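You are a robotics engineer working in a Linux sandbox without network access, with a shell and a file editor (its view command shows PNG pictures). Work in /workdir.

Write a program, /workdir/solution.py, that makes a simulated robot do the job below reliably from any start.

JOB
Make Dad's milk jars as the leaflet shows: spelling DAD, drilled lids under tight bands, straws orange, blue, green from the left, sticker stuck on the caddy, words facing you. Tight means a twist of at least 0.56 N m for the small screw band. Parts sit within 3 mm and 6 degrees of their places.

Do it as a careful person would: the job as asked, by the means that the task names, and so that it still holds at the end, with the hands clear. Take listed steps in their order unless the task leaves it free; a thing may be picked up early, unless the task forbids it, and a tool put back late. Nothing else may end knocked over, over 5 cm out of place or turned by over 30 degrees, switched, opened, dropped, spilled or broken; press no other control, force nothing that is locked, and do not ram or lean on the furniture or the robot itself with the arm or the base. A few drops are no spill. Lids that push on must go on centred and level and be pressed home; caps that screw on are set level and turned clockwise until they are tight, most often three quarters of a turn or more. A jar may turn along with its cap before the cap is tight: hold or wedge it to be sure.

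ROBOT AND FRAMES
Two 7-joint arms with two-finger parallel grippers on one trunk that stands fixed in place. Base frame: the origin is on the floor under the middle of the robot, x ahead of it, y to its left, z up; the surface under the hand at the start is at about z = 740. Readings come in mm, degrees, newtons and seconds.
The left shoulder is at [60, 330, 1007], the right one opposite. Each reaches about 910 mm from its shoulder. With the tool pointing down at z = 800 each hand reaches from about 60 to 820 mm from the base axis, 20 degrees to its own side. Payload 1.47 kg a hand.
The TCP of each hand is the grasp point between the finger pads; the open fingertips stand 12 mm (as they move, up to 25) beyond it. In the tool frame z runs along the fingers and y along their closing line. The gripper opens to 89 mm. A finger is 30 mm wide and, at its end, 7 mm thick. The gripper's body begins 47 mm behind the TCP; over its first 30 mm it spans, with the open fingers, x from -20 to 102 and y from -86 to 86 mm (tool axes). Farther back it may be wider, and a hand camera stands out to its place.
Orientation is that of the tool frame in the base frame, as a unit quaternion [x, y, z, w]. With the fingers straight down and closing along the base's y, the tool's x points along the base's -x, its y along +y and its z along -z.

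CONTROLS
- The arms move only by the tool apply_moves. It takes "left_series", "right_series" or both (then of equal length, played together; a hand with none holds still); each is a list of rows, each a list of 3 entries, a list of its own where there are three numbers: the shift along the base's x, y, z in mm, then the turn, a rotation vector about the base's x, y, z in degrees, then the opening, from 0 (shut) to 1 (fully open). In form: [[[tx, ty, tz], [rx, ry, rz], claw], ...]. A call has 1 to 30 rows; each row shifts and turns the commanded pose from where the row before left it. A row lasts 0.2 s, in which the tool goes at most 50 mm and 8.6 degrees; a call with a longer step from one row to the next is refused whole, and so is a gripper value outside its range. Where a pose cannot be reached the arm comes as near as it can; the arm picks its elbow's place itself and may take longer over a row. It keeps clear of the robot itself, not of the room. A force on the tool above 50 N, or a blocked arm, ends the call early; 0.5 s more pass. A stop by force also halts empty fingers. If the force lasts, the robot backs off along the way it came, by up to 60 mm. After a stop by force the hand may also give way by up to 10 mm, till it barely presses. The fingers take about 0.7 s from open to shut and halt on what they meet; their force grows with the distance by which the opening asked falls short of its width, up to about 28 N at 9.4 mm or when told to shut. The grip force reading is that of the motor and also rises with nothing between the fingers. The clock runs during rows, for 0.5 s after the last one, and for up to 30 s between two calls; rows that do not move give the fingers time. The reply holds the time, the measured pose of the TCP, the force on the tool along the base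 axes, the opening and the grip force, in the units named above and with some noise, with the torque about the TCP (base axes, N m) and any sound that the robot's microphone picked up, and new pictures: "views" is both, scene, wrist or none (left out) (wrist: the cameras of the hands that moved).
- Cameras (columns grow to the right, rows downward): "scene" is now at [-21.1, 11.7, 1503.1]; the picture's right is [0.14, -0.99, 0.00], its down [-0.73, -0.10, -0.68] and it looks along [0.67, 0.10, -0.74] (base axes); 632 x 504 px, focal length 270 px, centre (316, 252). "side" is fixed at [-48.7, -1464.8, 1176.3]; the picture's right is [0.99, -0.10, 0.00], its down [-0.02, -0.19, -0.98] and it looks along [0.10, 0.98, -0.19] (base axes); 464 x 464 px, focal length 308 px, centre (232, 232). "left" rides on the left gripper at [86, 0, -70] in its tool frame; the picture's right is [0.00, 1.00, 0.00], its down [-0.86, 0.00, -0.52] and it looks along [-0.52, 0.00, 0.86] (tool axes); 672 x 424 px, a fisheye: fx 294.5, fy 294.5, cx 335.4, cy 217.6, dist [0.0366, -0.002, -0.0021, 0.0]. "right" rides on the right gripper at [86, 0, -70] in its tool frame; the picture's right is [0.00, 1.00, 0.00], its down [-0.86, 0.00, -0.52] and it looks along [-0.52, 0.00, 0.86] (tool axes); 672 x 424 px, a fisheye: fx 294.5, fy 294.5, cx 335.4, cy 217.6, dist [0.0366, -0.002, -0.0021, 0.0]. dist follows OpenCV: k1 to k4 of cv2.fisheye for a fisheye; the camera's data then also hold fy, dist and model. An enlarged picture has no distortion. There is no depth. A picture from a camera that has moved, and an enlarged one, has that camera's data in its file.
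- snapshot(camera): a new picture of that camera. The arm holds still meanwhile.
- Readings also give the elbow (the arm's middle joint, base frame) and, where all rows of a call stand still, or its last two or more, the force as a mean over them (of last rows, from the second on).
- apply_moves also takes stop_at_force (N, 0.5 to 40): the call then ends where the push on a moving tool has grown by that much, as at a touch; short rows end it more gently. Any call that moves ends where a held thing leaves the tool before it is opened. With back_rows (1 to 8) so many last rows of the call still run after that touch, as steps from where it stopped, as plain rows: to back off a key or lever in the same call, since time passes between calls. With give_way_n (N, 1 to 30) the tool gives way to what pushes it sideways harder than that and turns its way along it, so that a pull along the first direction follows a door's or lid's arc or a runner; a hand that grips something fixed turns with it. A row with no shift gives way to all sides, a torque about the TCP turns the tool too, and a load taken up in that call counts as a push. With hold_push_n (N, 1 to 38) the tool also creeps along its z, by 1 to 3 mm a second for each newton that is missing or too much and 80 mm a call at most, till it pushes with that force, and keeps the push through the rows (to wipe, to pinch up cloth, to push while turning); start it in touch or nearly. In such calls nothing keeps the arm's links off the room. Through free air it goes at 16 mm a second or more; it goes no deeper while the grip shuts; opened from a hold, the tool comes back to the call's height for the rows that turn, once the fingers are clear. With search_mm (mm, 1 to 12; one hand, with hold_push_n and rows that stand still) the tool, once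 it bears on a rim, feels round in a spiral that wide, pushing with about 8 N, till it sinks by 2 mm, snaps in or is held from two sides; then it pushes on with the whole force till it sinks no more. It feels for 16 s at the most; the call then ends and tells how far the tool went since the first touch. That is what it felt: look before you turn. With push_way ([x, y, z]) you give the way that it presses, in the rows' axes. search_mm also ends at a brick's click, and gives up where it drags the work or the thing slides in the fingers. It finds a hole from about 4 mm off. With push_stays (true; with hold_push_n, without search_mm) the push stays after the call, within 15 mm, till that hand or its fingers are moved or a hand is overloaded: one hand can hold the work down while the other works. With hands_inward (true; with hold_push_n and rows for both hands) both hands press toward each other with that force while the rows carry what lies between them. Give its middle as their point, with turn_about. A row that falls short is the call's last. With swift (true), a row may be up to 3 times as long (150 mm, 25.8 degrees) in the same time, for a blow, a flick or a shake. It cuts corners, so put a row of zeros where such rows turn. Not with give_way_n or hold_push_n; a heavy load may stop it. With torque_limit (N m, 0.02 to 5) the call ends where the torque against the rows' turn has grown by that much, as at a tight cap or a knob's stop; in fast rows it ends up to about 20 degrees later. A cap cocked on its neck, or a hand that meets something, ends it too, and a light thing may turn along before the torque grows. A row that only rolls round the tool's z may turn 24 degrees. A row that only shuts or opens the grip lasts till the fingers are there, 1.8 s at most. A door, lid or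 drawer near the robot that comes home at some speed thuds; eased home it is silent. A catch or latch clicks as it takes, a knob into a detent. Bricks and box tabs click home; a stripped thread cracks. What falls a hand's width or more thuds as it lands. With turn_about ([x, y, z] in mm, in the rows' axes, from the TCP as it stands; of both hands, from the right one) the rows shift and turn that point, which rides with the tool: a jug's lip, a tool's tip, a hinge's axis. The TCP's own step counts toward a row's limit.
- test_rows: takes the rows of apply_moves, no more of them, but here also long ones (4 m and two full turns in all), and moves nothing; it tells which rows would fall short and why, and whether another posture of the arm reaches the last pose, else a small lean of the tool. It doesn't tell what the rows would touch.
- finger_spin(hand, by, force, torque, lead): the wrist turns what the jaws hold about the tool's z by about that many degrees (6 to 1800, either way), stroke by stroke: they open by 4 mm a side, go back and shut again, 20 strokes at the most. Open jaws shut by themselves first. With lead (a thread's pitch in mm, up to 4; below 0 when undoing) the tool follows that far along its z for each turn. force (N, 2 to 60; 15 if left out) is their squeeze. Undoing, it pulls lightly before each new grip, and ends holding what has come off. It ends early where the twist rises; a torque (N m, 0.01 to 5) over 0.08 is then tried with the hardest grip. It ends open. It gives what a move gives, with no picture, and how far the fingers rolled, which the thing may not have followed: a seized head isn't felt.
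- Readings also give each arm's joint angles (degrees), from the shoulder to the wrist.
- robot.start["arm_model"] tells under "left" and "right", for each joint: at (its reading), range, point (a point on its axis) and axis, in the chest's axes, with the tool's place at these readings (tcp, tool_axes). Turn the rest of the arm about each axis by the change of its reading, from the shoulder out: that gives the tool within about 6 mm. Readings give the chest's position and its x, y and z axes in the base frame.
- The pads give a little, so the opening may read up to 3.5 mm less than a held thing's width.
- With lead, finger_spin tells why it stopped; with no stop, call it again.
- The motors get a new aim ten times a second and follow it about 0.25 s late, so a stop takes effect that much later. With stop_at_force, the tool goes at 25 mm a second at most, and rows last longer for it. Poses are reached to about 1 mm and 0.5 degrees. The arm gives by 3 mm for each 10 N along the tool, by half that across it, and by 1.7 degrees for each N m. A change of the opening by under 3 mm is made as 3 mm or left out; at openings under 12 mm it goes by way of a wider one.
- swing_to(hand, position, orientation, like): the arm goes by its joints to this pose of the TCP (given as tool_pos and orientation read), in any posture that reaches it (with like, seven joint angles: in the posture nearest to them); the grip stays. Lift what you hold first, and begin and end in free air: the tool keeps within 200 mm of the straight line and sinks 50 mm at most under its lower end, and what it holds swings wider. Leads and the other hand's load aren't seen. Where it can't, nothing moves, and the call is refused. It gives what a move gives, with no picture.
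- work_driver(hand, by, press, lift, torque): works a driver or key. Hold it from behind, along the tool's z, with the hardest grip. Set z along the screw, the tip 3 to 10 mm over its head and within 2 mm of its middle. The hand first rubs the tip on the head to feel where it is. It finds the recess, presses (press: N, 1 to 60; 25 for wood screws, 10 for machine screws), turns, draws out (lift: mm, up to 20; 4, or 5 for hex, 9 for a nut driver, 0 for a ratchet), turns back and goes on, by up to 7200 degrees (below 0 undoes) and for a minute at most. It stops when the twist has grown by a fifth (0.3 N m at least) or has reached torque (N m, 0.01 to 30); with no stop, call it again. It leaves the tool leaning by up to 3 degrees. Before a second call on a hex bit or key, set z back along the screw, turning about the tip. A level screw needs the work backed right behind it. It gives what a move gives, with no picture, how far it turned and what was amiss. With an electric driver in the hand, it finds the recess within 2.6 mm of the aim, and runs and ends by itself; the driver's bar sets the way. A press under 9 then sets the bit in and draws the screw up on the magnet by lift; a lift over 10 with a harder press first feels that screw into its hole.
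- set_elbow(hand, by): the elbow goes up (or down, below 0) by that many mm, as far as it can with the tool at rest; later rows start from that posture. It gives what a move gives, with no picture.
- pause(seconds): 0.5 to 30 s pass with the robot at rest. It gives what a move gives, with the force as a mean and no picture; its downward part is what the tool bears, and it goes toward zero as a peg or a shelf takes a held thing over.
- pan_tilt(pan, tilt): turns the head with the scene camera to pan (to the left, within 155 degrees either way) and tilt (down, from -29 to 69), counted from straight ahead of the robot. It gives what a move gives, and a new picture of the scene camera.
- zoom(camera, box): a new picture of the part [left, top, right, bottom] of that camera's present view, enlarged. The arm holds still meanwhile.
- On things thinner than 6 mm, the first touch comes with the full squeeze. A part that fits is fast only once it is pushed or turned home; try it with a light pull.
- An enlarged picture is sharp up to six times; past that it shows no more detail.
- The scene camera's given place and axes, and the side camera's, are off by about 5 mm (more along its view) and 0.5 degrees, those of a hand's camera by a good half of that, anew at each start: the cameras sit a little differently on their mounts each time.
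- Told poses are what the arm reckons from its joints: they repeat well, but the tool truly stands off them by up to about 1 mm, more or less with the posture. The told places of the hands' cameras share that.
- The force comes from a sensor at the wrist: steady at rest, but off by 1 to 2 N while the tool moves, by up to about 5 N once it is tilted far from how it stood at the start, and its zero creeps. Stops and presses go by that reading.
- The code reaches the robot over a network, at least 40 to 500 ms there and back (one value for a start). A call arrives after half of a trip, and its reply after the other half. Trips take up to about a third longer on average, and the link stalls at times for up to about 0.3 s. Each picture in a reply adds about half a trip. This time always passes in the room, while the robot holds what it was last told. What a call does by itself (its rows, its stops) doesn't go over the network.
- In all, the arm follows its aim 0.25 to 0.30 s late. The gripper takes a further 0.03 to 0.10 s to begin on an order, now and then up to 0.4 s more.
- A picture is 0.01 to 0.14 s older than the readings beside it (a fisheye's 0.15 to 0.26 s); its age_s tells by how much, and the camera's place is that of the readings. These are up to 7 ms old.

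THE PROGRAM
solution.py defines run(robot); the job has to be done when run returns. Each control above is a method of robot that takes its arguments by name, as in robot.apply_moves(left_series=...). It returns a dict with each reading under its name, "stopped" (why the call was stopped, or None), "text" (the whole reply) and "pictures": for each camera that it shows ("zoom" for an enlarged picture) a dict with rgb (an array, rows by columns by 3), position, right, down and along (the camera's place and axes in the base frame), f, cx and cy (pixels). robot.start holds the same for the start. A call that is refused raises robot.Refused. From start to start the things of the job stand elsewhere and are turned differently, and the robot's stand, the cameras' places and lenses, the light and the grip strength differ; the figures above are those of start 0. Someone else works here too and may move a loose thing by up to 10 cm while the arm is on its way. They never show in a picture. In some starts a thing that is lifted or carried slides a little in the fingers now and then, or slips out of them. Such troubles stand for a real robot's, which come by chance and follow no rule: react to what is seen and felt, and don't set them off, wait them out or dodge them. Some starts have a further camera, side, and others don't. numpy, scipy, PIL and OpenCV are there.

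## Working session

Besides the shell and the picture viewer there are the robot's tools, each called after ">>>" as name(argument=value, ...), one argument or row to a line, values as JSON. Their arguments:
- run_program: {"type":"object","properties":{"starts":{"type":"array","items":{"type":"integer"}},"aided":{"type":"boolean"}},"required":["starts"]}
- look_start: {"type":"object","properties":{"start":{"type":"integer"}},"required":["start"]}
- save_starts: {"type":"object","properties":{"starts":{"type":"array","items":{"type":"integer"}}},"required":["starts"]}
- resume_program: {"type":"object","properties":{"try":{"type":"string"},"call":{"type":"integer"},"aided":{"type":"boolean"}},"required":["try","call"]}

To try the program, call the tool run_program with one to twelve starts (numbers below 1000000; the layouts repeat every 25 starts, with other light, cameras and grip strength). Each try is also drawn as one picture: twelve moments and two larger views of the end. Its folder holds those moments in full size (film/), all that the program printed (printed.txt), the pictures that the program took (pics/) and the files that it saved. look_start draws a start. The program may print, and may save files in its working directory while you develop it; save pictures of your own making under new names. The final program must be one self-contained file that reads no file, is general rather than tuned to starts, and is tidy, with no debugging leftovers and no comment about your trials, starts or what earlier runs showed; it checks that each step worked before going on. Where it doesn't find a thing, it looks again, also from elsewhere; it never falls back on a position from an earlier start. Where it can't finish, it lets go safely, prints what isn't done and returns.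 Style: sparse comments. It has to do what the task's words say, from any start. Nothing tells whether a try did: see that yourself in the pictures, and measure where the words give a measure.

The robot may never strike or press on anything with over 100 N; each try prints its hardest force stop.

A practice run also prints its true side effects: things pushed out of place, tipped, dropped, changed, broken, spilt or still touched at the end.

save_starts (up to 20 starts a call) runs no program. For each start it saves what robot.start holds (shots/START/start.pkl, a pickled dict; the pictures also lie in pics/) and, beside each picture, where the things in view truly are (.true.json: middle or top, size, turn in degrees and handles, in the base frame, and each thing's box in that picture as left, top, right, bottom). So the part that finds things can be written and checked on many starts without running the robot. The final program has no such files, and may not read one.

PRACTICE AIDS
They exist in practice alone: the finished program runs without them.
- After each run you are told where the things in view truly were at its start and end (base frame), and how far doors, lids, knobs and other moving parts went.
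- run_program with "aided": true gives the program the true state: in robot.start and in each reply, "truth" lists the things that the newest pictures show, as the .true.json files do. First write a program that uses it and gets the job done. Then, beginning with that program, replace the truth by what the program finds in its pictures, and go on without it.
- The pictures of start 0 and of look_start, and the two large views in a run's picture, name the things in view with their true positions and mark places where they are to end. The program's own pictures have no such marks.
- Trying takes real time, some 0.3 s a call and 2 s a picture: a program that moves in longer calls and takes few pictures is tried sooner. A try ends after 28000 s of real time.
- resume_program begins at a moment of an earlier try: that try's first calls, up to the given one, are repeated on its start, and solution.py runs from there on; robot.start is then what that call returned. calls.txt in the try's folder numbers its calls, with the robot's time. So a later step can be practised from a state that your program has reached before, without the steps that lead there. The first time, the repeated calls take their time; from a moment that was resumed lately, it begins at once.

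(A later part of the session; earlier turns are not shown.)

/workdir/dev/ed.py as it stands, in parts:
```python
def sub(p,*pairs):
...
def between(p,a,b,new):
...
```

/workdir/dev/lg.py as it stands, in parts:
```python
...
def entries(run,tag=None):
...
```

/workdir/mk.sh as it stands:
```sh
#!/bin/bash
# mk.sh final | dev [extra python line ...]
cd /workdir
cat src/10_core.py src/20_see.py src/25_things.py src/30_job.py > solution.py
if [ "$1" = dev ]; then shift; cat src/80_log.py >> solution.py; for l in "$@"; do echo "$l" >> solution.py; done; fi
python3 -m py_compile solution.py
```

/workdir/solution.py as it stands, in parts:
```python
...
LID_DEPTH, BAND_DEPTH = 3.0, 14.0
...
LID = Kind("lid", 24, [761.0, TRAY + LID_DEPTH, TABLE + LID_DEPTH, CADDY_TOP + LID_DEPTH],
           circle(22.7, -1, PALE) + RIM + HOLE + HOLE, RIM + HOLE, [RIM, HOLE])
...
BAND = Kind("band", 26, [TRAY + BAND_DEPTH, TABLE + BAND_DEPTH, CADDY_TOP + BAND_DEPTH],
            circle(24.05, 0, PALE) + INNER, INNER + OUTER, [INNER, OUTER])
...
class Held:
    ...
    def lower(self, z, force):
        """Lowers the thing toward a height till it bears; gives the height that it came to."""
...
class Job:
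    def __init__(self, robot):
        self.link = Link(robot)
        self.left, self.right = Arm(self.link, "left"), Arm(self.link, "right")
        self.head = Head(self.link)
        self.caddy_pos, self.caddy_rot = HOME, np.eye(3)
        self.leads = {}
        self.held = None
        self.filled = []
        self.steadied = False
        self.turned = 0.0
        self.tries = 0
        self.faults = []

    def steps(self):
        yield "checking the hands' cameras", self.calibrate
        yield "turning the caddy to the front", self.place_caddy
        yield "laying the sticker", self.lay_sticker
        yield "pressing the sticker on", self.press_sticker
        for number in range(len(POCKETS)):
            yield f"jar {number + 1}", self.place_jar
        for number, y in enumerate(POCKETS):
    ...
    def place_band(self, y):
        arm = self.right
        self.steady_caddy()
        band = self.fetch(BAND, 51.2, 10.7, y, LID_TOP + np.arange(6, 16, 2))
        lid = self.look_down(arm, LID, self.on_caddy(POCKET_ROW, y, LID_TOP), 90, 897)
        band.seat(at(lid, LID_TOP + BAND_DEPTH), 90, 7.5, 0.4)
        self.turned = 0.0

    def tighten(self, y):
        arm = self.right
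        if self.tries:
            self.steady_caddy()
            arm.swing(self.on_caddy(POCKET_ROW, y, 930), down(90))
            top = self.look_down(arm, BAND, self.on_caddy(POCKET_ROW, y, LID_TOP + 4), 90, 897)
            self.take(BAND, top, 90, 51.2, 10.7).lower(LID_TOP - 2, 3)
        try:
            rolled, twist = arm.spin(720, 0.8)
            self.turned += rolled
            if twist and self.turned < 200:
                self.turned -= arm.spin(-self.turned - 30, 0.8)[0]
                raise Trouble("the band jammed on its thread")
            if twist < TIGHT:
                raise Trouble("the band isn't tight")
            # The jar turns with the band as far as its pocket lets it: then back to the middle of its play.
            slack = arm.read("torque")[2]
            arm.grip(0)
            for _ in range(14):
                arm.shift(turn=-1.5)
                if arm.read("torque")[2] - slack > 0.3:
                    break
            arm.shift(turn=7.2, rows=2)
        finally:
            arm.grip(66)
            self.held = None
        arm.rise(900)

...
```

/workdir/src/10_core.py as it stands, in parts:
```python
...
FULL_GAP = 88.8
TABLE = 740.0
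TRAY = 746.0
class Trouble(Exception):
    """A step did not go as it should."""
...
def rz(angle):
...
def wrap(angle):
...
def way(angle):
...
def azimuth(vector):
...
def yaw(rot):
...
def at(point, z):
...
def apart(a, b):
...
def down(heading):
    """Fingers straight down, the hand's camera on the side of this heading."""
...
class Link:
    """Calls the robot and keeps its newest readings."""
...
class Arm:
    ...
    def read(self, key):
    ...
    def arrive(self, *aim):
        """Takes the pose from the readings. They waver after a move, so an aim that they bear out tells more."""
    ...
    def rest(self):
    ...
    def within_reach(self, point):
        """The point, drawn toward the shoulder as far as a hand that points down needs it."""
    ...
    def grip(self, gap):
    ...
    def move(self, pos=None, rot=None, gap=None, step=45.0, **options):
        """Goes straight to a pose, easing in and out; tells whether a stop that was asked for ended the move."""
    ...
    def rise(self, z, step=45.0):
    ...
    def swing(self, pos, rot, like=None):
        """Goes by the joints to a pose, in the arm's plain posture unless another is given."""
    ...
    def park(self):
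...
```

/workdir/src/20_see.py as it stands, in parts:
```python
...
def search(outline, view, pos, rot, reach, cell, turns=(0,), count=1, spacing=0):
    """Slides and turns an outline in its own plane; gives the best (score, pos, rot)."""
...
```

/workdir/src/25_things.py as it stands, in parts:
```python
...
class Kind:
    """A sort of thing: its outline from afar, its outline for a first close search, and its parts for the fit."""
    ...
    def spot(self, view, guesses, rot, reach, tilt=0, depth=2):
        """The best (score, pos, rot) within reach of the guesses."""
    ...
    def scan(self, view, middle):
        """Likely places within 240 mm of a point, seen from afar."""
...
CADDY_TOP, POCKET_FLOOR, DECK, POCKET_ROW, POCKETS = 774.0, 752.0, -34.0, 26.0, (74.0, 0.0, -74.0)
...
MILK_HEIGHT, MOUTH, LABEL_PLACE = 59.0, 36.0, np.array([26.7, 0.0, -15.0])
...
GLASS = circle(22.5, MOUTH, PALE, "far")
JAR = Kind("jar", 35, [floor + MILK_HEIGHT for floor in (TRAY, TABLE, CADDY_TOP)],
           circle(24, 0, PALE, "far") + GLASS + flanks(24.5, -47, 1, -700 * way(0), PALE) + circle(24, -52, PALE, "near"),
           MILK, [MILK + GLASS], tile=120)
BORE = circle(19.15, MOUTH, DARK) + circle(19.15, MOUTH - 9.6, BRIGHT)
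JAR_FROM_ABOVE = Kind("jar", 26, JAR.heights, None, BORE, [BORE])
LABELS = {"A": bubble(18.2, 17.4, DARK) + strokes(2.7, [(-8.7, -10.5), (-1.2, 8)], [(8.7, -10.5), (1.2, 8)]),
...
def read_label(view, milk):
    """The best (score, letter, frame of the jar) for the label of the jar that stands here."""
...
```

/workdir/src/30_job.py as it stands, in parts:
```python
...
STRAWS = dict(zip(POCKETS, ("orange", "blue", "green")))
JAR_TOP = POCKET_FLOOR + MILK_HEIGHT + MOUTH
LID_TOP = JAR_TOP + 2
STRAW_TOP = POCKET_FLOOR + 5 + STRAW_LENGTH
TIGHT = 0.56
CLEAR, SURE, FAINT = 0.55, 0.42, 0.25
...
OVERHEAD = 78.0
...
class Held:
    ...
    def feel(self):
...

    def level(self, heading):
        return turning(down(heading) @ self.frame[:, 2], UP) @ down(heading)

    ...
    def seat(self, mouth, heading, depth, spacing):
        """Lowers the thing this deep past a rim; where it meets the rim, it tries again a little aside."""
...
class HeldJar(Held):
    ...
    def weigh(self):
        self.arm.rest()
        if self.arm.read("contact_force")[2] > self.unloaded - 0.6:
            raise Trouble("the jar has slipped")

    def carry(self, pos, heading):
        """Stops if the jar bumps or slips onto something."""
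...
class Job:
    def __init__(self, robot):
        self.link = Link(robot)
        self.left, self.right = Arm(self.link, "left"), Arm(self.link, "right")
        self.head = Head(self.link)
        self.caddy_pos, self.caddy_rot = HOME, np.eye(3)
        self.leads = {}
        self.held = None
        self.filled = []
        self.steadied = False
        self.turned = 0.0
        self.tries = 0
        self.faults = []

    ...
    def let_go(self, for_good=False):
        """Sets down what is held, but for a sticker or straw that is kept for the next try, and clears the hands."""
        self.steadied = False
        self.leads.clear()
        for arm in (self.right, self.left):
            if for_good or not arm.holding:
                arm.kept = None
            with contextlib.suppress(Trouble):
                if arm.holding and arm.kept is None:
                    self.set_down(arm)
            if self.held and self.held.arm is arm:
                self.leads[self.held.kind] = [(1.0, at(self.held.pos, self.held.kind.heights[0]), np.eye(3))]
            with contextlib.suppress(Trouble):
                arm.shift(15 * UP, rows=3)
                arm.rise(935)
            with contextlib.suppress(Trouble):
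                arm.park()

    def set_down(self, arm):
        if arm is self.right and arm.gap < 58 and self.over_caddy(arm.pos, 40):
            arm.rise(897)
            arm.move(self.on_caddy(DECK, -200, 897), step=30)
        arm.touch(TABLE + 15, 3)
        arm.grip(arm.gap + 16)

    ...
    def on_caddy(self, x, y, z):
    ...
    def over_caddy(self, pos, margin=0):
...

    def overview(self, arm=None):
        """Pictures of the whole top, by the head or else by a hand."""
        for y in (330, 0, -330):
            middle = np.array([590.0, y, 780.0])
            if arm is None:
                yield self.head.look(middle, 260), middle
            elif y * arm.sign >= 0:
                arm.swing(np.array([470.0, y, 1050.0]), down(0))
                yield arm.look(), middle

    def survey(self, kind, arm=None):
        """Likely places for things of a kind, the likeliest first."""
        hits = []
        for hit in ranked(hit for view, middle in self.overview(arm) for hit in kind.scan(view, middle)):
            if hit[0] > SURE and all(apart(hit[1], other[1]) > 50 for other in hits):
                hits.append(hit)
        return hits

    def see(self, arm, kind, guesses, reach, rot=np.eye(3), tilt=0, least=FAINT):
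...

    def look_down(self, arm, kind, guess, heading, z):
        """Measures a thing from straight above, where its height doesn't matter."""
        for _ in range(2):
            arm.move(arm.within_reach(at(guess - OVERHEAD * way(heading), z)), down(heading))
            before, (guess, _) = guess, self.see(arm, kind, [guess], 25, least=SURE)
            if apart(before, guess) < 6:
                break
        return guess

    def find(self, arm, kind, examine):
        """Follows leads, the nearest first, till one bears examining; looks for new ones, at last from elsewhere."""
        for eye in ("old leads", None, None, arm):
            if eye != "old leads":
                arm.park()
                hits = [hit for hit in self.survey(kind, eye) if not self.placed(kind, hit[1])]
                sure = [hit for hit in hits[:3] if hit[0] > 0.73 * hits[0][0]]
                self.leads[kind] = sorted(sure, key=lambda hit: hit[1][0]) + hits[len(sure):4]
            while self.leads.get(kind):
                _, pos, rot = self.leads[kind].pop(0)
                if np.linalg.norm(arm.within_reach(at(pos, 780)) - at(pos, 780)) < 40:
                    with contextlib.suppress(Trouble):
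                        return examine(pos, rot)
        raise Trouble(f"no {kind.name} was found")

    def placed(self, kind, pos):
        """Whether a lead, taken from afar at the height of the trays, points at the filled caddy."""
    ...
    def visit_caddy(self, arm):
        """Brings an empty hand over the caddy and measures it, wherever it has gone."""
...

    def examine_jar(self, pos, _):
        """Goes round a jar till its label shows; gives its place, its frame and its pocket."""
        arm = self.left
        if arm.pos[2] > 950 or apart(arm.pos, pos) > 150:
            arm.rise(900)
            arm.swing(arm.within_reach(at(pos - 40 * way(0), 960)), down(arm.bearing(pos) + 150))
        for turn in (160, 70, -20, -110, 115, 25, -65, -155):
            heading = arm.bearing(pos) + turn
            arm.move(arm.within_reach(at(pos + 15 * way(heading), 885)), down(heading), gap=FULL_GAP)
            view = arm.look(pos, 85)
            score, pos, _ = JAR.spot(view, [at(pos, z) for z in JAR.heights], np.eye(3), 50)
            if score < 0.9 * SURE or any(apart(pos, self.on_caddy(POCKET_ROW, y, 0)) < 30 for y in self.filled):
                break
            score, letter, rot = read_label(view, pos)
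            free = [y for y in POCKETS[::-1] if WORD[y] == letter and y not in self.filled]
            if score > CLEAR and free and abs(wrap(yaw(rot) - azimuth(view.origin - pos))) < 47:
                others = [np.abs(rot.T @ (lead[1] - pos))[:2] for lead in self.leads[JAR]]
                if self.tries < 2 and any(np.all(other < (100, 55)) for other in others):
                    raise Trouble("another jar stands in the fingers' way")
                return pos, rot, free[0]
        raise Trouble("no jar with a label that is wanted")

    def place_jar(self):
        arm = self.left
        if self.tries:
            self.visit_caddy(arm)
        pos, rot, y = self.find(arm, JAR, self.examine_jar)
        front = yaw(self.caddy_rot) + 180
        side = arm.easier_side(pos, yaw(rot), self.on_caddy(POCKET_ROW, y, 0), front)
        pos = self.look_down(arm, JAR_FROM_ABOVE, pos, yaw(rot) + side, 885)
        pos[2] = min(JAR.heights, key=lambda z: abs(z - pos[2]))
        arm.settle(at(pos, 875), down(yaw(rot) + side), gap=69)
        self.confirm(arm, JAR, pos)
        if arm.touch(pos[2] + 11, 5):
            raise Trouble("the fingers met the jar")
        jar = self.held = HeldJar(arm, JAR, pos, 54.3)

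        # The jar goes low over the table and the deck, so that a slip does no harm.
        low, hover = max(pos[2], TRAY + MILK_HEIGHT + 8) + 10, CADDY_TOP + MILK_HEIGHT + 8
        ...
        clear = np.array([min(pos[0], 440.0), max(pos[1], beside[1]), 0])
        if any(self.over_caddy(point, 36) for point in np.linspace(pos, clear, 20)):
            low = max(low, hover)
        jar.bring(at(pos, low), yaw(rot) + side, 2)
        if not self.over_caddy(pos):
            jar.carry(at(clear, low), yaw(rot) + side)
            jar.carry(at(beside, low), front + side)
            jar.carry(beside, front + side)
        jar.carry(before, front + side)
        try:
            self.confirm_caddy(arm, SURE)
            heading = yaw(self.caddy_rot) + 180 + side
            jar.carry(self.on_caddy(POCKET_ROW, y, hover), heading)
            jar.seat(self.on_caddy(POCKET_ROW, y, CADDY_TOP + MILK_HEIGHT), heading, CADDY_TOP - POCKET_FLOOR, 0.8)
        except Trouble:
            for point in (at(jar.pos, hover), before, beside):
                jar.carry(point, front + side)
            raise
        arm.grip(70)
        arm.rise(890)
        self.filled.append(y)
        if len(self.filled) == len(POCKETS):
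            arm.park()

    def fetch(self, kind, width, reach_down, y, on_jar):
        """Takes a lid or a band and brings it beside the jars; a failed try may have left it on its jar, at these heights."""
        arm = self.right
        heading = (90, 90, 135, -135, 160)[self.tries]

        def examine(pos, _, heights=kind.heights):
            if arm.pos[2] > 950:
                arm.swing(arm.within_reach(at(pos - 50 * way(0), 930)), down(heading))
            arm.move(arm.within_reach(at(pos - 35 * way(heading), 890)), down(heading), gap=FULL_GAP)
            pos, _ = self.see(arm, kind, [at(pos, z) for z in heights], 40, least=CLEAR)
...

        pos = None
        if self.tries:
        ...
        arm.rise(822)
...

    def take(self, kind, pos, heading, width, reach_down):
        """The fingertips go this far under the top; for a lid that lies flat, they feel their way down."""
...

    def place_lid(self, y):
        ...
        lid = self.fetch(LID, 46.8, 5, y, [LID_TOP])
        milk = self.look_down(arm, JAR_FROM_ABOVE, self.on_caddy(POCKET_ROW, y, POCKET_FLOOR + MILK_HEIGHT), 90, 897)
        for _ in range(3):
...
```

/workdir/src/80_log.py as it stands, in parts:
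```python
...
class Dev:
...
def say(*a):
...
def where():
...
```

```bash
cd /workdir && mkdir -p src_old4 && cp src/* src_old4/ && cat > /tmp/e.py <<'E'
exec(open('/workdir/dev/ed.py').read())
sub(J,
('''    def level(self, heading):
''','''    def weight(self):
        self.arm.rest()
        return self.unloaded - self.arm.read("contact_force")[2]

    def level(self, heading):
'''),
('''        self.arm.rest()
        if self.arm.read("contact_force")[2] > self.unloaded - 0.6:
            raise Trouble("the jar has slipped")
''','''        if self.weight() < 0.6:
            raise Trouble("the jar has slipped")
'''),
('''        self.filled = []
''','''        self.filled = []
        self.filling = None
'''),
('''        for arm in (self.right, self.left):
            if for_good''','''        for arm in sorted((self.left, self.right), key=lambda arm: -arm.pos[2]):
            if for_good'''),
('''        if arm is self.right and arm.gap < 58 and self.over_caddy(arm.pos, 40):
            arm.rise(897)
            arm.move(''','''        if arm is self.right and arm.pos[2] > 890 and self.over_caddy(arm.pos, 40):
            arm.move('''),
('''    def overview(self, arm=None):
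        """Pictures of the whole top, by the head or else by a hand."""
        for y in (330, 0, -330):
            middle = np.array([590.0, y, 780.0])
''','''    def overview(self, arm=None, x=590.0):
        """Pictures of the whole top, by the head or else by a hand."""
        for y in (330, 0, -330):
            middle = np.array([x, y, 780.0])
'''),
('''    def survey(self, kind, arm=None):
        """Likely places for things of a kind, the likeliest first."""
        hits = []
        for hit in ranked(hit for view, middle in self.overview(arm) for hit in kind.scan(view, middle)):
''','''    def survey(self, kind, *eye):
        """Likely places for things of a kind, the likeliest first."""
        hits = []
        for hit in ranked(hit for view, middle in self.overview(*eye) for hit in kind.scan(view, middle)):
'''),
('''        for eye in ("old leads", None, None, arm):
            if eye != "old leads":
                arm.park()
                hits = [hit for hit in self.survey(kind, eye) if not self.placed(kind, hit[1])]
''','''        for eye in (None, (None, 590.0), (None, 510.0), (arm, 590.0)):
            if eye:
                arm.park()
                hits = [hit for hit in self.survey(kind, *eye) if not self.placed(kind, hit[1])]
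'''),
('''    def look_down(self, arm, kind, guess, heading, z):
''','''    def look_down(self, arm, kind, guess, heading, z, least=SURE):
'''),
('''[guess], 25, least=SURE)''','''[guess], 25, least=least)'''),
('''    def examine_jar(self, pos, _):
''','''    def milk_heights(self, pos):
        floors = (POCKET_FLOOR, CADDY_TOP) if self.over_caddy(pos) else (TRAY, TABLE)
        return [floor + MILK_HEIGHT for floor in floors]

    def examine_jar(self, pos, _):
'''),
('''[at(pos, z) for z in JAR.heights], np.eye(3), 50)''','''[at(pos, z) for z in self.milk_heights(pos)], np.eye(3), 50)'''),
('''    def place_jar(self):
        arm = self.left
        if self.tries:
            self.visit_caddy(arm)
        pos, rot, y = self.find(arm, JAR, self.examine_jar)
''','''    def jar_at(self, y, heading):
        return self.look_down(self.left, JAR_FROM_ABOVE, self.on_caddy(POCKET_ROW, y, MILK_TOP), heading, 890)

    def next_jar(self):
        """A failed try may have left its jar at the pocket."""
        if self.tries:
            self.visit_caddy(self.left)
        if self.filling is not None:
            y, self.filling = self.filling, None
            with contextlib.suppress(Trouble):
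                return self.jar_at(y, yaw(self.caddy_rot) + 90), self.caddy_rot @ rz(180), y
        return self.find(self.left, JAR, self.examine_jar)

    def place_jar(self):
        arm = self.left
        pos, rot, y = self.next_jar()
'''),
('''        pos[2] = min(JAR.heights, key=lambda z: abs(z - pos[2]))''','''        pos[2] = min(self.milk_heights(pos), key=lambda z: abs(z - pos[2]))'''),
('''        jar.carry(before, front + side)
        try:
''','''        jar.carry(before, front + side)
        self.filling = y
        try:
'''),
('''        arm.rise(890)
        self.filled.append(y)
''','''        arm.rise(890)
        if apart(self.jar_at(y, heading), self.on_caddy(POCKET_ROW, y, 0)) > 5:
            raise Trouble("the jar doesn't stand in its pocket")
        self.filled.append(y)
        self.filling = None
'''),
('''JAR_TOP = POCKET_FLOOR + MILK_HEIGHT + MOUTH
LID_TOP = JAR_TOP + 2
''','''MILK_TOP = POCKET_FLOOR + MILK_HEIGHT
LID_TOP = MILK_TOP + MOUTH + 2
'''),
('''self.on_caddy(POCKET_ROW, y, POCKET_FLOOR + MILK_HEIGHT), 90, 897)''','''self.on_caddy(POCKET_ROW, y, MILK_TOP), 90, 897)'''),
)
between(J,'    def fetch(self','    def take(self','''    def fetch(self, kind, width, reach_down):
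        """Takes a lid or a band and brings it beside the jars."""
        arm = self.right
        heading = (90, 90, 135, -135, 160)[self.tries]

        def examine(pos, _):
            if arm.pos[2] > 950:
                arm.swing(arm.within_reach(at(pos - 50 * way(0), 930)), down(heading))
            arm.move(arm.within_reach(at(pos - 35 * way(heading), 890)), down(heading), gap=FULL_GAP)
            pos, _ = self.see(arm, kind, [at(pos, z) for z in kind.heights], 40, least=CLEAR)
            pos = self.look_down(arm, kind, pos, heading, 890 if self.over_caddy(pos, 100) else 809)
            return at(pos, min(kind.heights, key=lambda z: abs(z - pos[2])))

        pos = self.find(arm, kind, examine)
        held = self.take(kind, pos, heading, width, reach_down)
        arm.rise(arm.pos[2] + 20, step=10)
        arm.rise(822)
        if not self.over_caddy(pos, 100):
            arm.move(self.on_caddy(POCKET_ROW, -200, arm.pos[2]), down(90), step=30)
        held.feel()
        arm.rise(897)
        return held

    def left_on_jar(self, kind, y, z):
        """Where a failed try has left a lid or a band on its jar, if it has."""
        arm = self.right
        if self.tries:
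            if arm.pos[2] > 950:
                arm.swing(self.on_caddy(POCKET_ROW, y - OVERHEAD, 930), down(90))
            arm.grip(FULL_GAP)
            with contextlib.suppress(Trouble):
                return self.look_down(arm, kind, self.on_caddy(POCKET_ROW, y, z), 90, 897, CLEAR)
        return None

''')
print(open(J).read().count('JAR_TOP'))
E
python3 /tmp/e.py; cat dev/ed.py; grep -n "def place_lid" -A22 src/30_job.py
```

```text
0
def sub(p,*pairs):
    s=open(p).read()
    for a,b in pairs:
        assert s.count(a)==1,(p,s.count(a),a)
        s=s.replace(a,b)
    open(p,'w').write(s)
def between(p,a,b,new):
    s=open(p).read(); assert s.count(a)==1,(s.count(a),a); i=s.index(a); j=s.index(b,i+1) if b else len(s)
    open(p,'w').write(s[:i]+new+s[j:])
C,S,T,J,L=['/workdir/src/%s.py'%n for n in ('10_core','20_see','25_things','30_job','80_log')]
566:    def place_lid(self, y):
567-        arm = self.right
568-        if self.tries:
569-            self.visit_caddy(arm)
570-        lid = self.fetch(LID, 46.8, 5, y, [LID_TOP])
571-        milk = self.look_down(arm, JAR_FROM_ABOVE, self.on_caddy(POCKET_ROW, y, MILK_TOP), 90, 897)
572-        for _ in range(3):
573-            lid.look()
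574-            lid.bring(at(milk, LID_TOP + 8), 90)
575-            lid.lower(LID_TOP - 5, 2)
576-            arm.grip(62)
577-            self.held = None
578-            arm.rise(890)
579-            pos = self.look_down(arm, LID, at(milk, LID_TOP), 90, 897)
580-            if apart(pos, milk) < 1.1:
581-                return
582-            lid = self.take(LID, at(pos, LID_TOP), 90, 46.8, 4)
583-            arm.rise(arm.pos[2] + 10, step=5)
584-        raise Trouble("the lid doesn't sit on the middle of its jar")
585-
586-    def steady_caddy(self):
587-        """The left hand leans on the caddy's corner, so that it doesn't turn with a band."""
588-        if self.steadied:
```

```bash
cd /workdir && cat > /tmp/e.py <<'E'
exec(open('/workdir/dev/ed.py').read())
between(J,'    def left_on_jar(self','    def take(self','''    def retake(self, kind, width, reach_down, y, heights):
        """Grips a lid or a band that a failed try has left on its jar, if there is one."""
        arm = self.right
        if arm.pos[2] > 950:
            arm.swing(self.on_caddy(POCKET_ROW, y - OVERHEAD, 930), down(90))
        try:
            pos = self.look_down(arm, kind, self.on_caddy(POCKET_ROW, y, np.mean(heights)), 90, 897, CLEAR)
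        except Trouble:
            return None
        return self.take(kind, at(pos, np.clip(pos[2], *heights)), 90, width, reach_down)

''')
sub(J,
('''        if self.tries:
            self.visit_caddy(arm)
        lid = self.fetch(LID, 46.8, 5, y, [LID_TOP])
''','''        lid = None
        if self.tries:
            self.visit_caddy(arm)
            lid = self.retake(LID, 46.8, 4, y, (LID_TOP, LID_TOP))
        lid = lid or self.fetch(LID, 46.8, 5)
        arm.rise(897)
'''),
('''        held.feel()
        arm.rise(897)
        return held
''','''        held.feel()
        return held
'''),
('''        band = self.fetch(BAND, 51.2, 10.7, y, LID_TOP + np.arange(6, 16, 2))
''','''        self.turned = 0.0
        band = self.tries and self.retake(BAND, 51.2, 10.7, y, (LID_TOP + 4, LID_TOP + BAND_DEPTH))
        if band:
            # A band that has caught the thread lifts its jar.
            arm.rise(arm.pos[2] + 8, step=4)
            if band.weight() > 1.2:
                band.lower(LID_TOP, 3)
                return
        band = band or self.fetch(BAND, 51.2, 10.7)
        arm.rise(897)
'''),
('''90, 7.5, 0.4)
        self.turned = 0.0
''','''90, 7.5, 0.4)
'''),
('''            arm.swing(self.on_caddy(POCKET_ROW, y, 930), down(90))
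            top = self.look_down(arm, BAND, self.on_caddy(POCKET_ROW, y, LID_TOP + 4), 90, 897)
            self.take(BAND, top, 90, 51.2, 10.7).lower(LID_TOP - 2, 3)
''','''            band = self.retake(BAND, 51.2, 10.7, y, (LID_TOP, LID_TOP + 8))
            if band is None:
                raise Trouble("the band doesn't show on its jar")
            band.lower(LID_TOP - 2, 3)
'''),
)
E
python3 /tmp/e.py; ./mk.sh final && wc -l solution.py; cat > /tmp/t.py <<'E'
exec(open('/workdir/dev/v2.py').read())
L=[json.loads(l) for l in open('/workdir/runs/047_start135/log.jsonl')]
for e in L: e['run']='047_start135'
print(open('/workdir/dev/lg.py').read()[:1200])
E
python3 /tmp/t.py
```

```text
1422 solution.py
import json,glob,sys,os,cv2,numpy as np
np.set_printoptions(precision=2,suppress=True,linewidth=200)
def entries(run,tag=None):
    out=[]
    if not run.startswith('/'): run='/workdir/runs/'+run
    L=[json.loads(l) for l in open(run+'/log.jsonl')]
    F=sorted([f[:-5] for f in glob.glob(run+'/pics/*.json') if 'true' not in f],key=lambda f:int(os.path.basename(f).split('_')[0]))[-len(L):]
    for e,f in zip(L,F):
        assert f.endswith(e['name']),(f,e['n'])
        e['path']=f
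        if tag is None or e['tag']==tag or (tag.endswith('*') and e['tag'].startswith(tag[:-1])):
            e['run']=run;out.append(e)
    return out
def epath(e): return e['path']
def pic(e):
    f=epath(e);p=json.load(open(f+'.json'));p['rgb']=cv2.imread(f+'.png')[...,::-1].copy();return p
def tile(ims,out,cols=3,w=None):
    if w: ims=[cv2.resize(i,None,fx=w/i.shape[1],fy=w/i.shape[1],interpolation=cv2.INTER_AREA) for i in ims]
    H=max(i.shape[0] for i in ims);W=max(i.shape[1] for i in ims);rows=(len(ims)+cols-1)//cols
    o=np.zeros((rows*H,cols*W,3),np.uint8)
    for k,i in enumerate(ims): o[k//cols*H:k//cols*H+i.shape[0],k%cols*W:k%cols*W+i.shape[1]]=i[...,::-1] if i.ndim==3 else i[...,None]
   
```

```bash
cd /workdir && cat > /tmp/t.py <<'E'
exec(open('/workdir/dev/v2.py').read())
pos=np.array([381.,184,805])
for e in entries('047_start135'):
    if e['n'] in (185,188,191,194,198,201,204,207):
        v=view(e)
        s,pos,_=JAR.spot(v,[at(pos,z) for z in (805,799)],np.eye(3),50)
        s2,l,r=read_label(v,pos)
        print(e['n'],'%.2f'%s,pos,'%.2f'%s2,l,'%.0f'%yaw(r),'%.0f'%wrap(yaw(r)-azimuth(v.origin-pos)))
E
python3 /tmp/t.py
```

```text
185 0.41 [422.44 161.06 806.36] 0.26 A -172 47
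188 0.47 [400.86 183.49 800.44] 0.24 A -4 -48
191 0.44 [401.01 181.33 799.91] 0.23 A 3 46
194 0.41 [412.76 195.83 805.5 ] 0.25 A -152 -20
198 0.58 [399.51 184.48 801.9 ] 0.20 D 136 40
201 0.47 [401.08 182.25 799.98] 0.19 D -34 -37
204 0.41 [399.74 180.83 799.63] 0.23 A -30 57
207 0.41 [418.28 183.36 806.21] 0.23 D 141 -42
```

```bash
cd /workdir && cat > /tmp/t.py <<'E'
exec(open('/workdir/dev/v2.py').read())
p0=np.array([400.,183,799])
for e in entries('047_start135'):
    if e['n'] in (185,188,191,194,198,201,204,207):
        v=view(e)
        s,pos,_=JAR.spot(v,[p0],np.eye(3),3)
        s2,l,r=read_label(v,p0)
        print(e['n'],'%.2f'%s,pos,'%.2f'%s2,l,'%.0f'%yaw(r),'%.0f'%wrap(yaw(r)-azimuth(v.origin-pos)))
# all normal examine views: spot score and error
import glob
S=[]
for r in sorted(glob.glob('/workdir/runs/046_*')):
    for l in open(r+'/say.txt'):
        if 'place_jar.examine_jar jar' in l and 'true' in l:
            import re
            m=re.search(r'jar ([\d.]+) \[\s*([-\d.]+)\s+([-\d.]+)\s+([-\d.]+)\s*\].*true \[([-\d.]+), ([-\d.]+)\]',l)
            a=list(map(float,m.groups()));S.append((a[0],np.hypot(a[1]-a[4],a[2]-a[5])))
S=np.array(S);print(len(S),np.sort(S[:,0])[:10],np.sort(S[:,1])[-10:])
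E
python3 /tmp/t.py
```

```text
185 0.44 [397.66 183.59 801.42] 0.68 D 178 36
188 0.47 [400.87 183.49 800.45] 0.24 A -4 -48
191 0.44 [400.98 181.34 799.86] 0.23 A 2 45
194 0.40 [398.99 180.84 800.04] 0.67 D 176 -52
198 0.58 [399.57 184.06 801.24] 0.20 D 133 37
201 0.47 [400.99 182.25 799.86] 0.19 D -43 -46
204 0.41 [399.74 180.79 799.69] 0.24 A -31 57
207 0.39 [396.76 182.12 802.14] 0.73 D 179 -3
59 [0.58 0.59 0.6  0.61 0.63 0.64 0.64 0.64 0.64 0.64] [2.25 2.34 2.41 2.47 2.48 2.56 2.6  2.65 3.   3.5 ]
```

```bash
cd /workdir && cat > /tmp/e.py <<'E'
exec(open('/workdir/dev/ed.py').read())
sub(J,
('''            score, pos, _ = JAR.spot(view, [at(pos, z) for z in self.milk_heights(pos)], np.eye(3), 50)
            if score < 0.9 * SURE or any(apart(pos, self.on_caddy(POCKET_ROW, y, 0)) < 30 for y in self.filled):
                break
''','''            score, seen, _ = JAR.spot(view, [at(pos, z) for z in self.milk_heights(pos)], np.eye(3), 50)
            pos = seen if score > CLEAR else self.look_down(arm, JAR_FROM_ABOVE, at(pos, seen[2]), heading, 885)
            if any(apart(pos, self.on_caddy(POCKET_ROW, y, 0)) < 30 for y in self.filled):
                break
'''))
sub(T,
('''JAR = Kind("jar", 35, [floor + MILK_HEIGHT for floor in (TRAY, TABLE, CADDY_TOP)],''','''JAR = Kind("jar", 35, [TRAY + MILK_HEIGHT],'''),
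('''Kind("jar", 26, JAR.heights, None, BORE, [BORE])''','''Kind("jar", 26, [], None, BORE, [BORE])'''))
E
python3 /tmp/e.py; grep -n "heights" src/*.py; cat > dev/inj.py <<'E'
PLANS = [
 {('laying the sticker','lay_sticker',3):'raise', ('jar 3','place_jar.seat.bring',1):'drop', ('lid 1','place_lid.look_down',1):'drop', ('band 1','place_band.seat.bring',1):'drop', ('the blue straw','place_straw',2):'raise'},
 {('jar 1','place_jar.carry',4):'drop', ('lid 2','place_lid.bring',1):'drop', ('band 2','place_band.seat.bring',2):'drop', ('tightening band 1','tighten',1):'raise', ('the green straw','place_straw',3):'raise'},
 {('jar 2','place_jar.carry',5):'drop', ('lid 3','place_lid.fetch',3):'drop', ('band 3','place_band.seat.lower',1):'raise', ('band 1','place_band.fetch',1):'drop', ('the orange straw','place_straw',6):'drop'}]
_c2 = Link.call; _cnt = {}
def _inj(self, control, **k):
    r = _c2(self, control, **k)
    if control == 'apply_moves' and Dev.job:
        if not hasattr(Dev, 'plan'): Dev.plan = globals().get('PLAN') or PLANS[int(self.robot.start['pictures']['scene']['rgb'].sum()) % len(PLANS)]; say('PLAN', Dev.plan)
        key = (Dev.step, where()); _cnt[key] = _cnt.get(key, 0) + 1
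        act = Dev.plan.get(key + (_cnt[key],))
        if act:
            h = 'left' if 'left_series' in k else 'right'; say('INJECT', act, key, r[h + '_tool_pos'])
            if act == 'raise': getattr(Dev.job, h).arrive(); raise Trouble('injected')
            for g, n in ((r[h + '_finger_gap'] + 10, 4), (0, 5)): r = _c2(self, 'apply_moves', **{h + '_series': [[[0, 0, 0], [0, 0, 0], g / FULL_GAP]] * n})
    return r
Link.call = _inj
E
./mk.sh dev "$(cat dev/inj.py)"
```

```text
src/20_see.py:55:    heights = np.outer(np.linspace(low, high, 20), UP)
src/20_see.py:56:    left, right = (Outline(radius * way(a) + heights, UP, way(a), way(bearing), look)
src/25_things.py:8:    def __init__(self, name, radius, heights, rough, flat, parts, turns=(0,), tile=480):
src/25_things.py:9:        self.name, self.radius, self.heights, self.turns, self.tile = name, radius, heights, turns, tile
src/25_things.py:34:                for hit in around(at(middle, self.heights[0]) + (x, y, 0), self.tile / 2, 5)]
src/25_things.py:120:    """From two views of a straw's sides between two heights over a point: a score, its place there, its direction."""
src/30_job.py:180:                self.leads[self.held.kind] = [(1.0, at(self.held.pos, self.held.kind.heights[0]), np.eye(3))]
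src/30_job.py:436:    def milk_heights(self, pos):
src/30_job.py:450:            score, seen, _ = JAR.spot(view, [at(pos, z) for z in self.milk_heights(pos)], np.eye(3), 50)
src/30_job.py:482:        pos[2] = min(self.milk_heights(pos), key=lambda z: abs(z - pos[2]))
src/30_job.py:529:            pos, _ = self.see(arm, kind, [at(pos, z) for z in kind.heights], 40, least=CLEAR)
src/30_job.py:531:            return at(pos, min(kind.heights, key=lambda z: abs(z - pos[2])))
src/30_job.py:542:    def retake(self, kind, width, reach_down, y, heights):
src/30_job.py:548:            pos = self.look_down(arm, kind, self.on_caddy(POCKET_ROW, y, np.mean(heights)), 90, 897, CLEAR)
src/30_job.py:551:        return self.take(kind, at(pos, np.clip(pos[2], *heights)), 90, width, reach_down)
```

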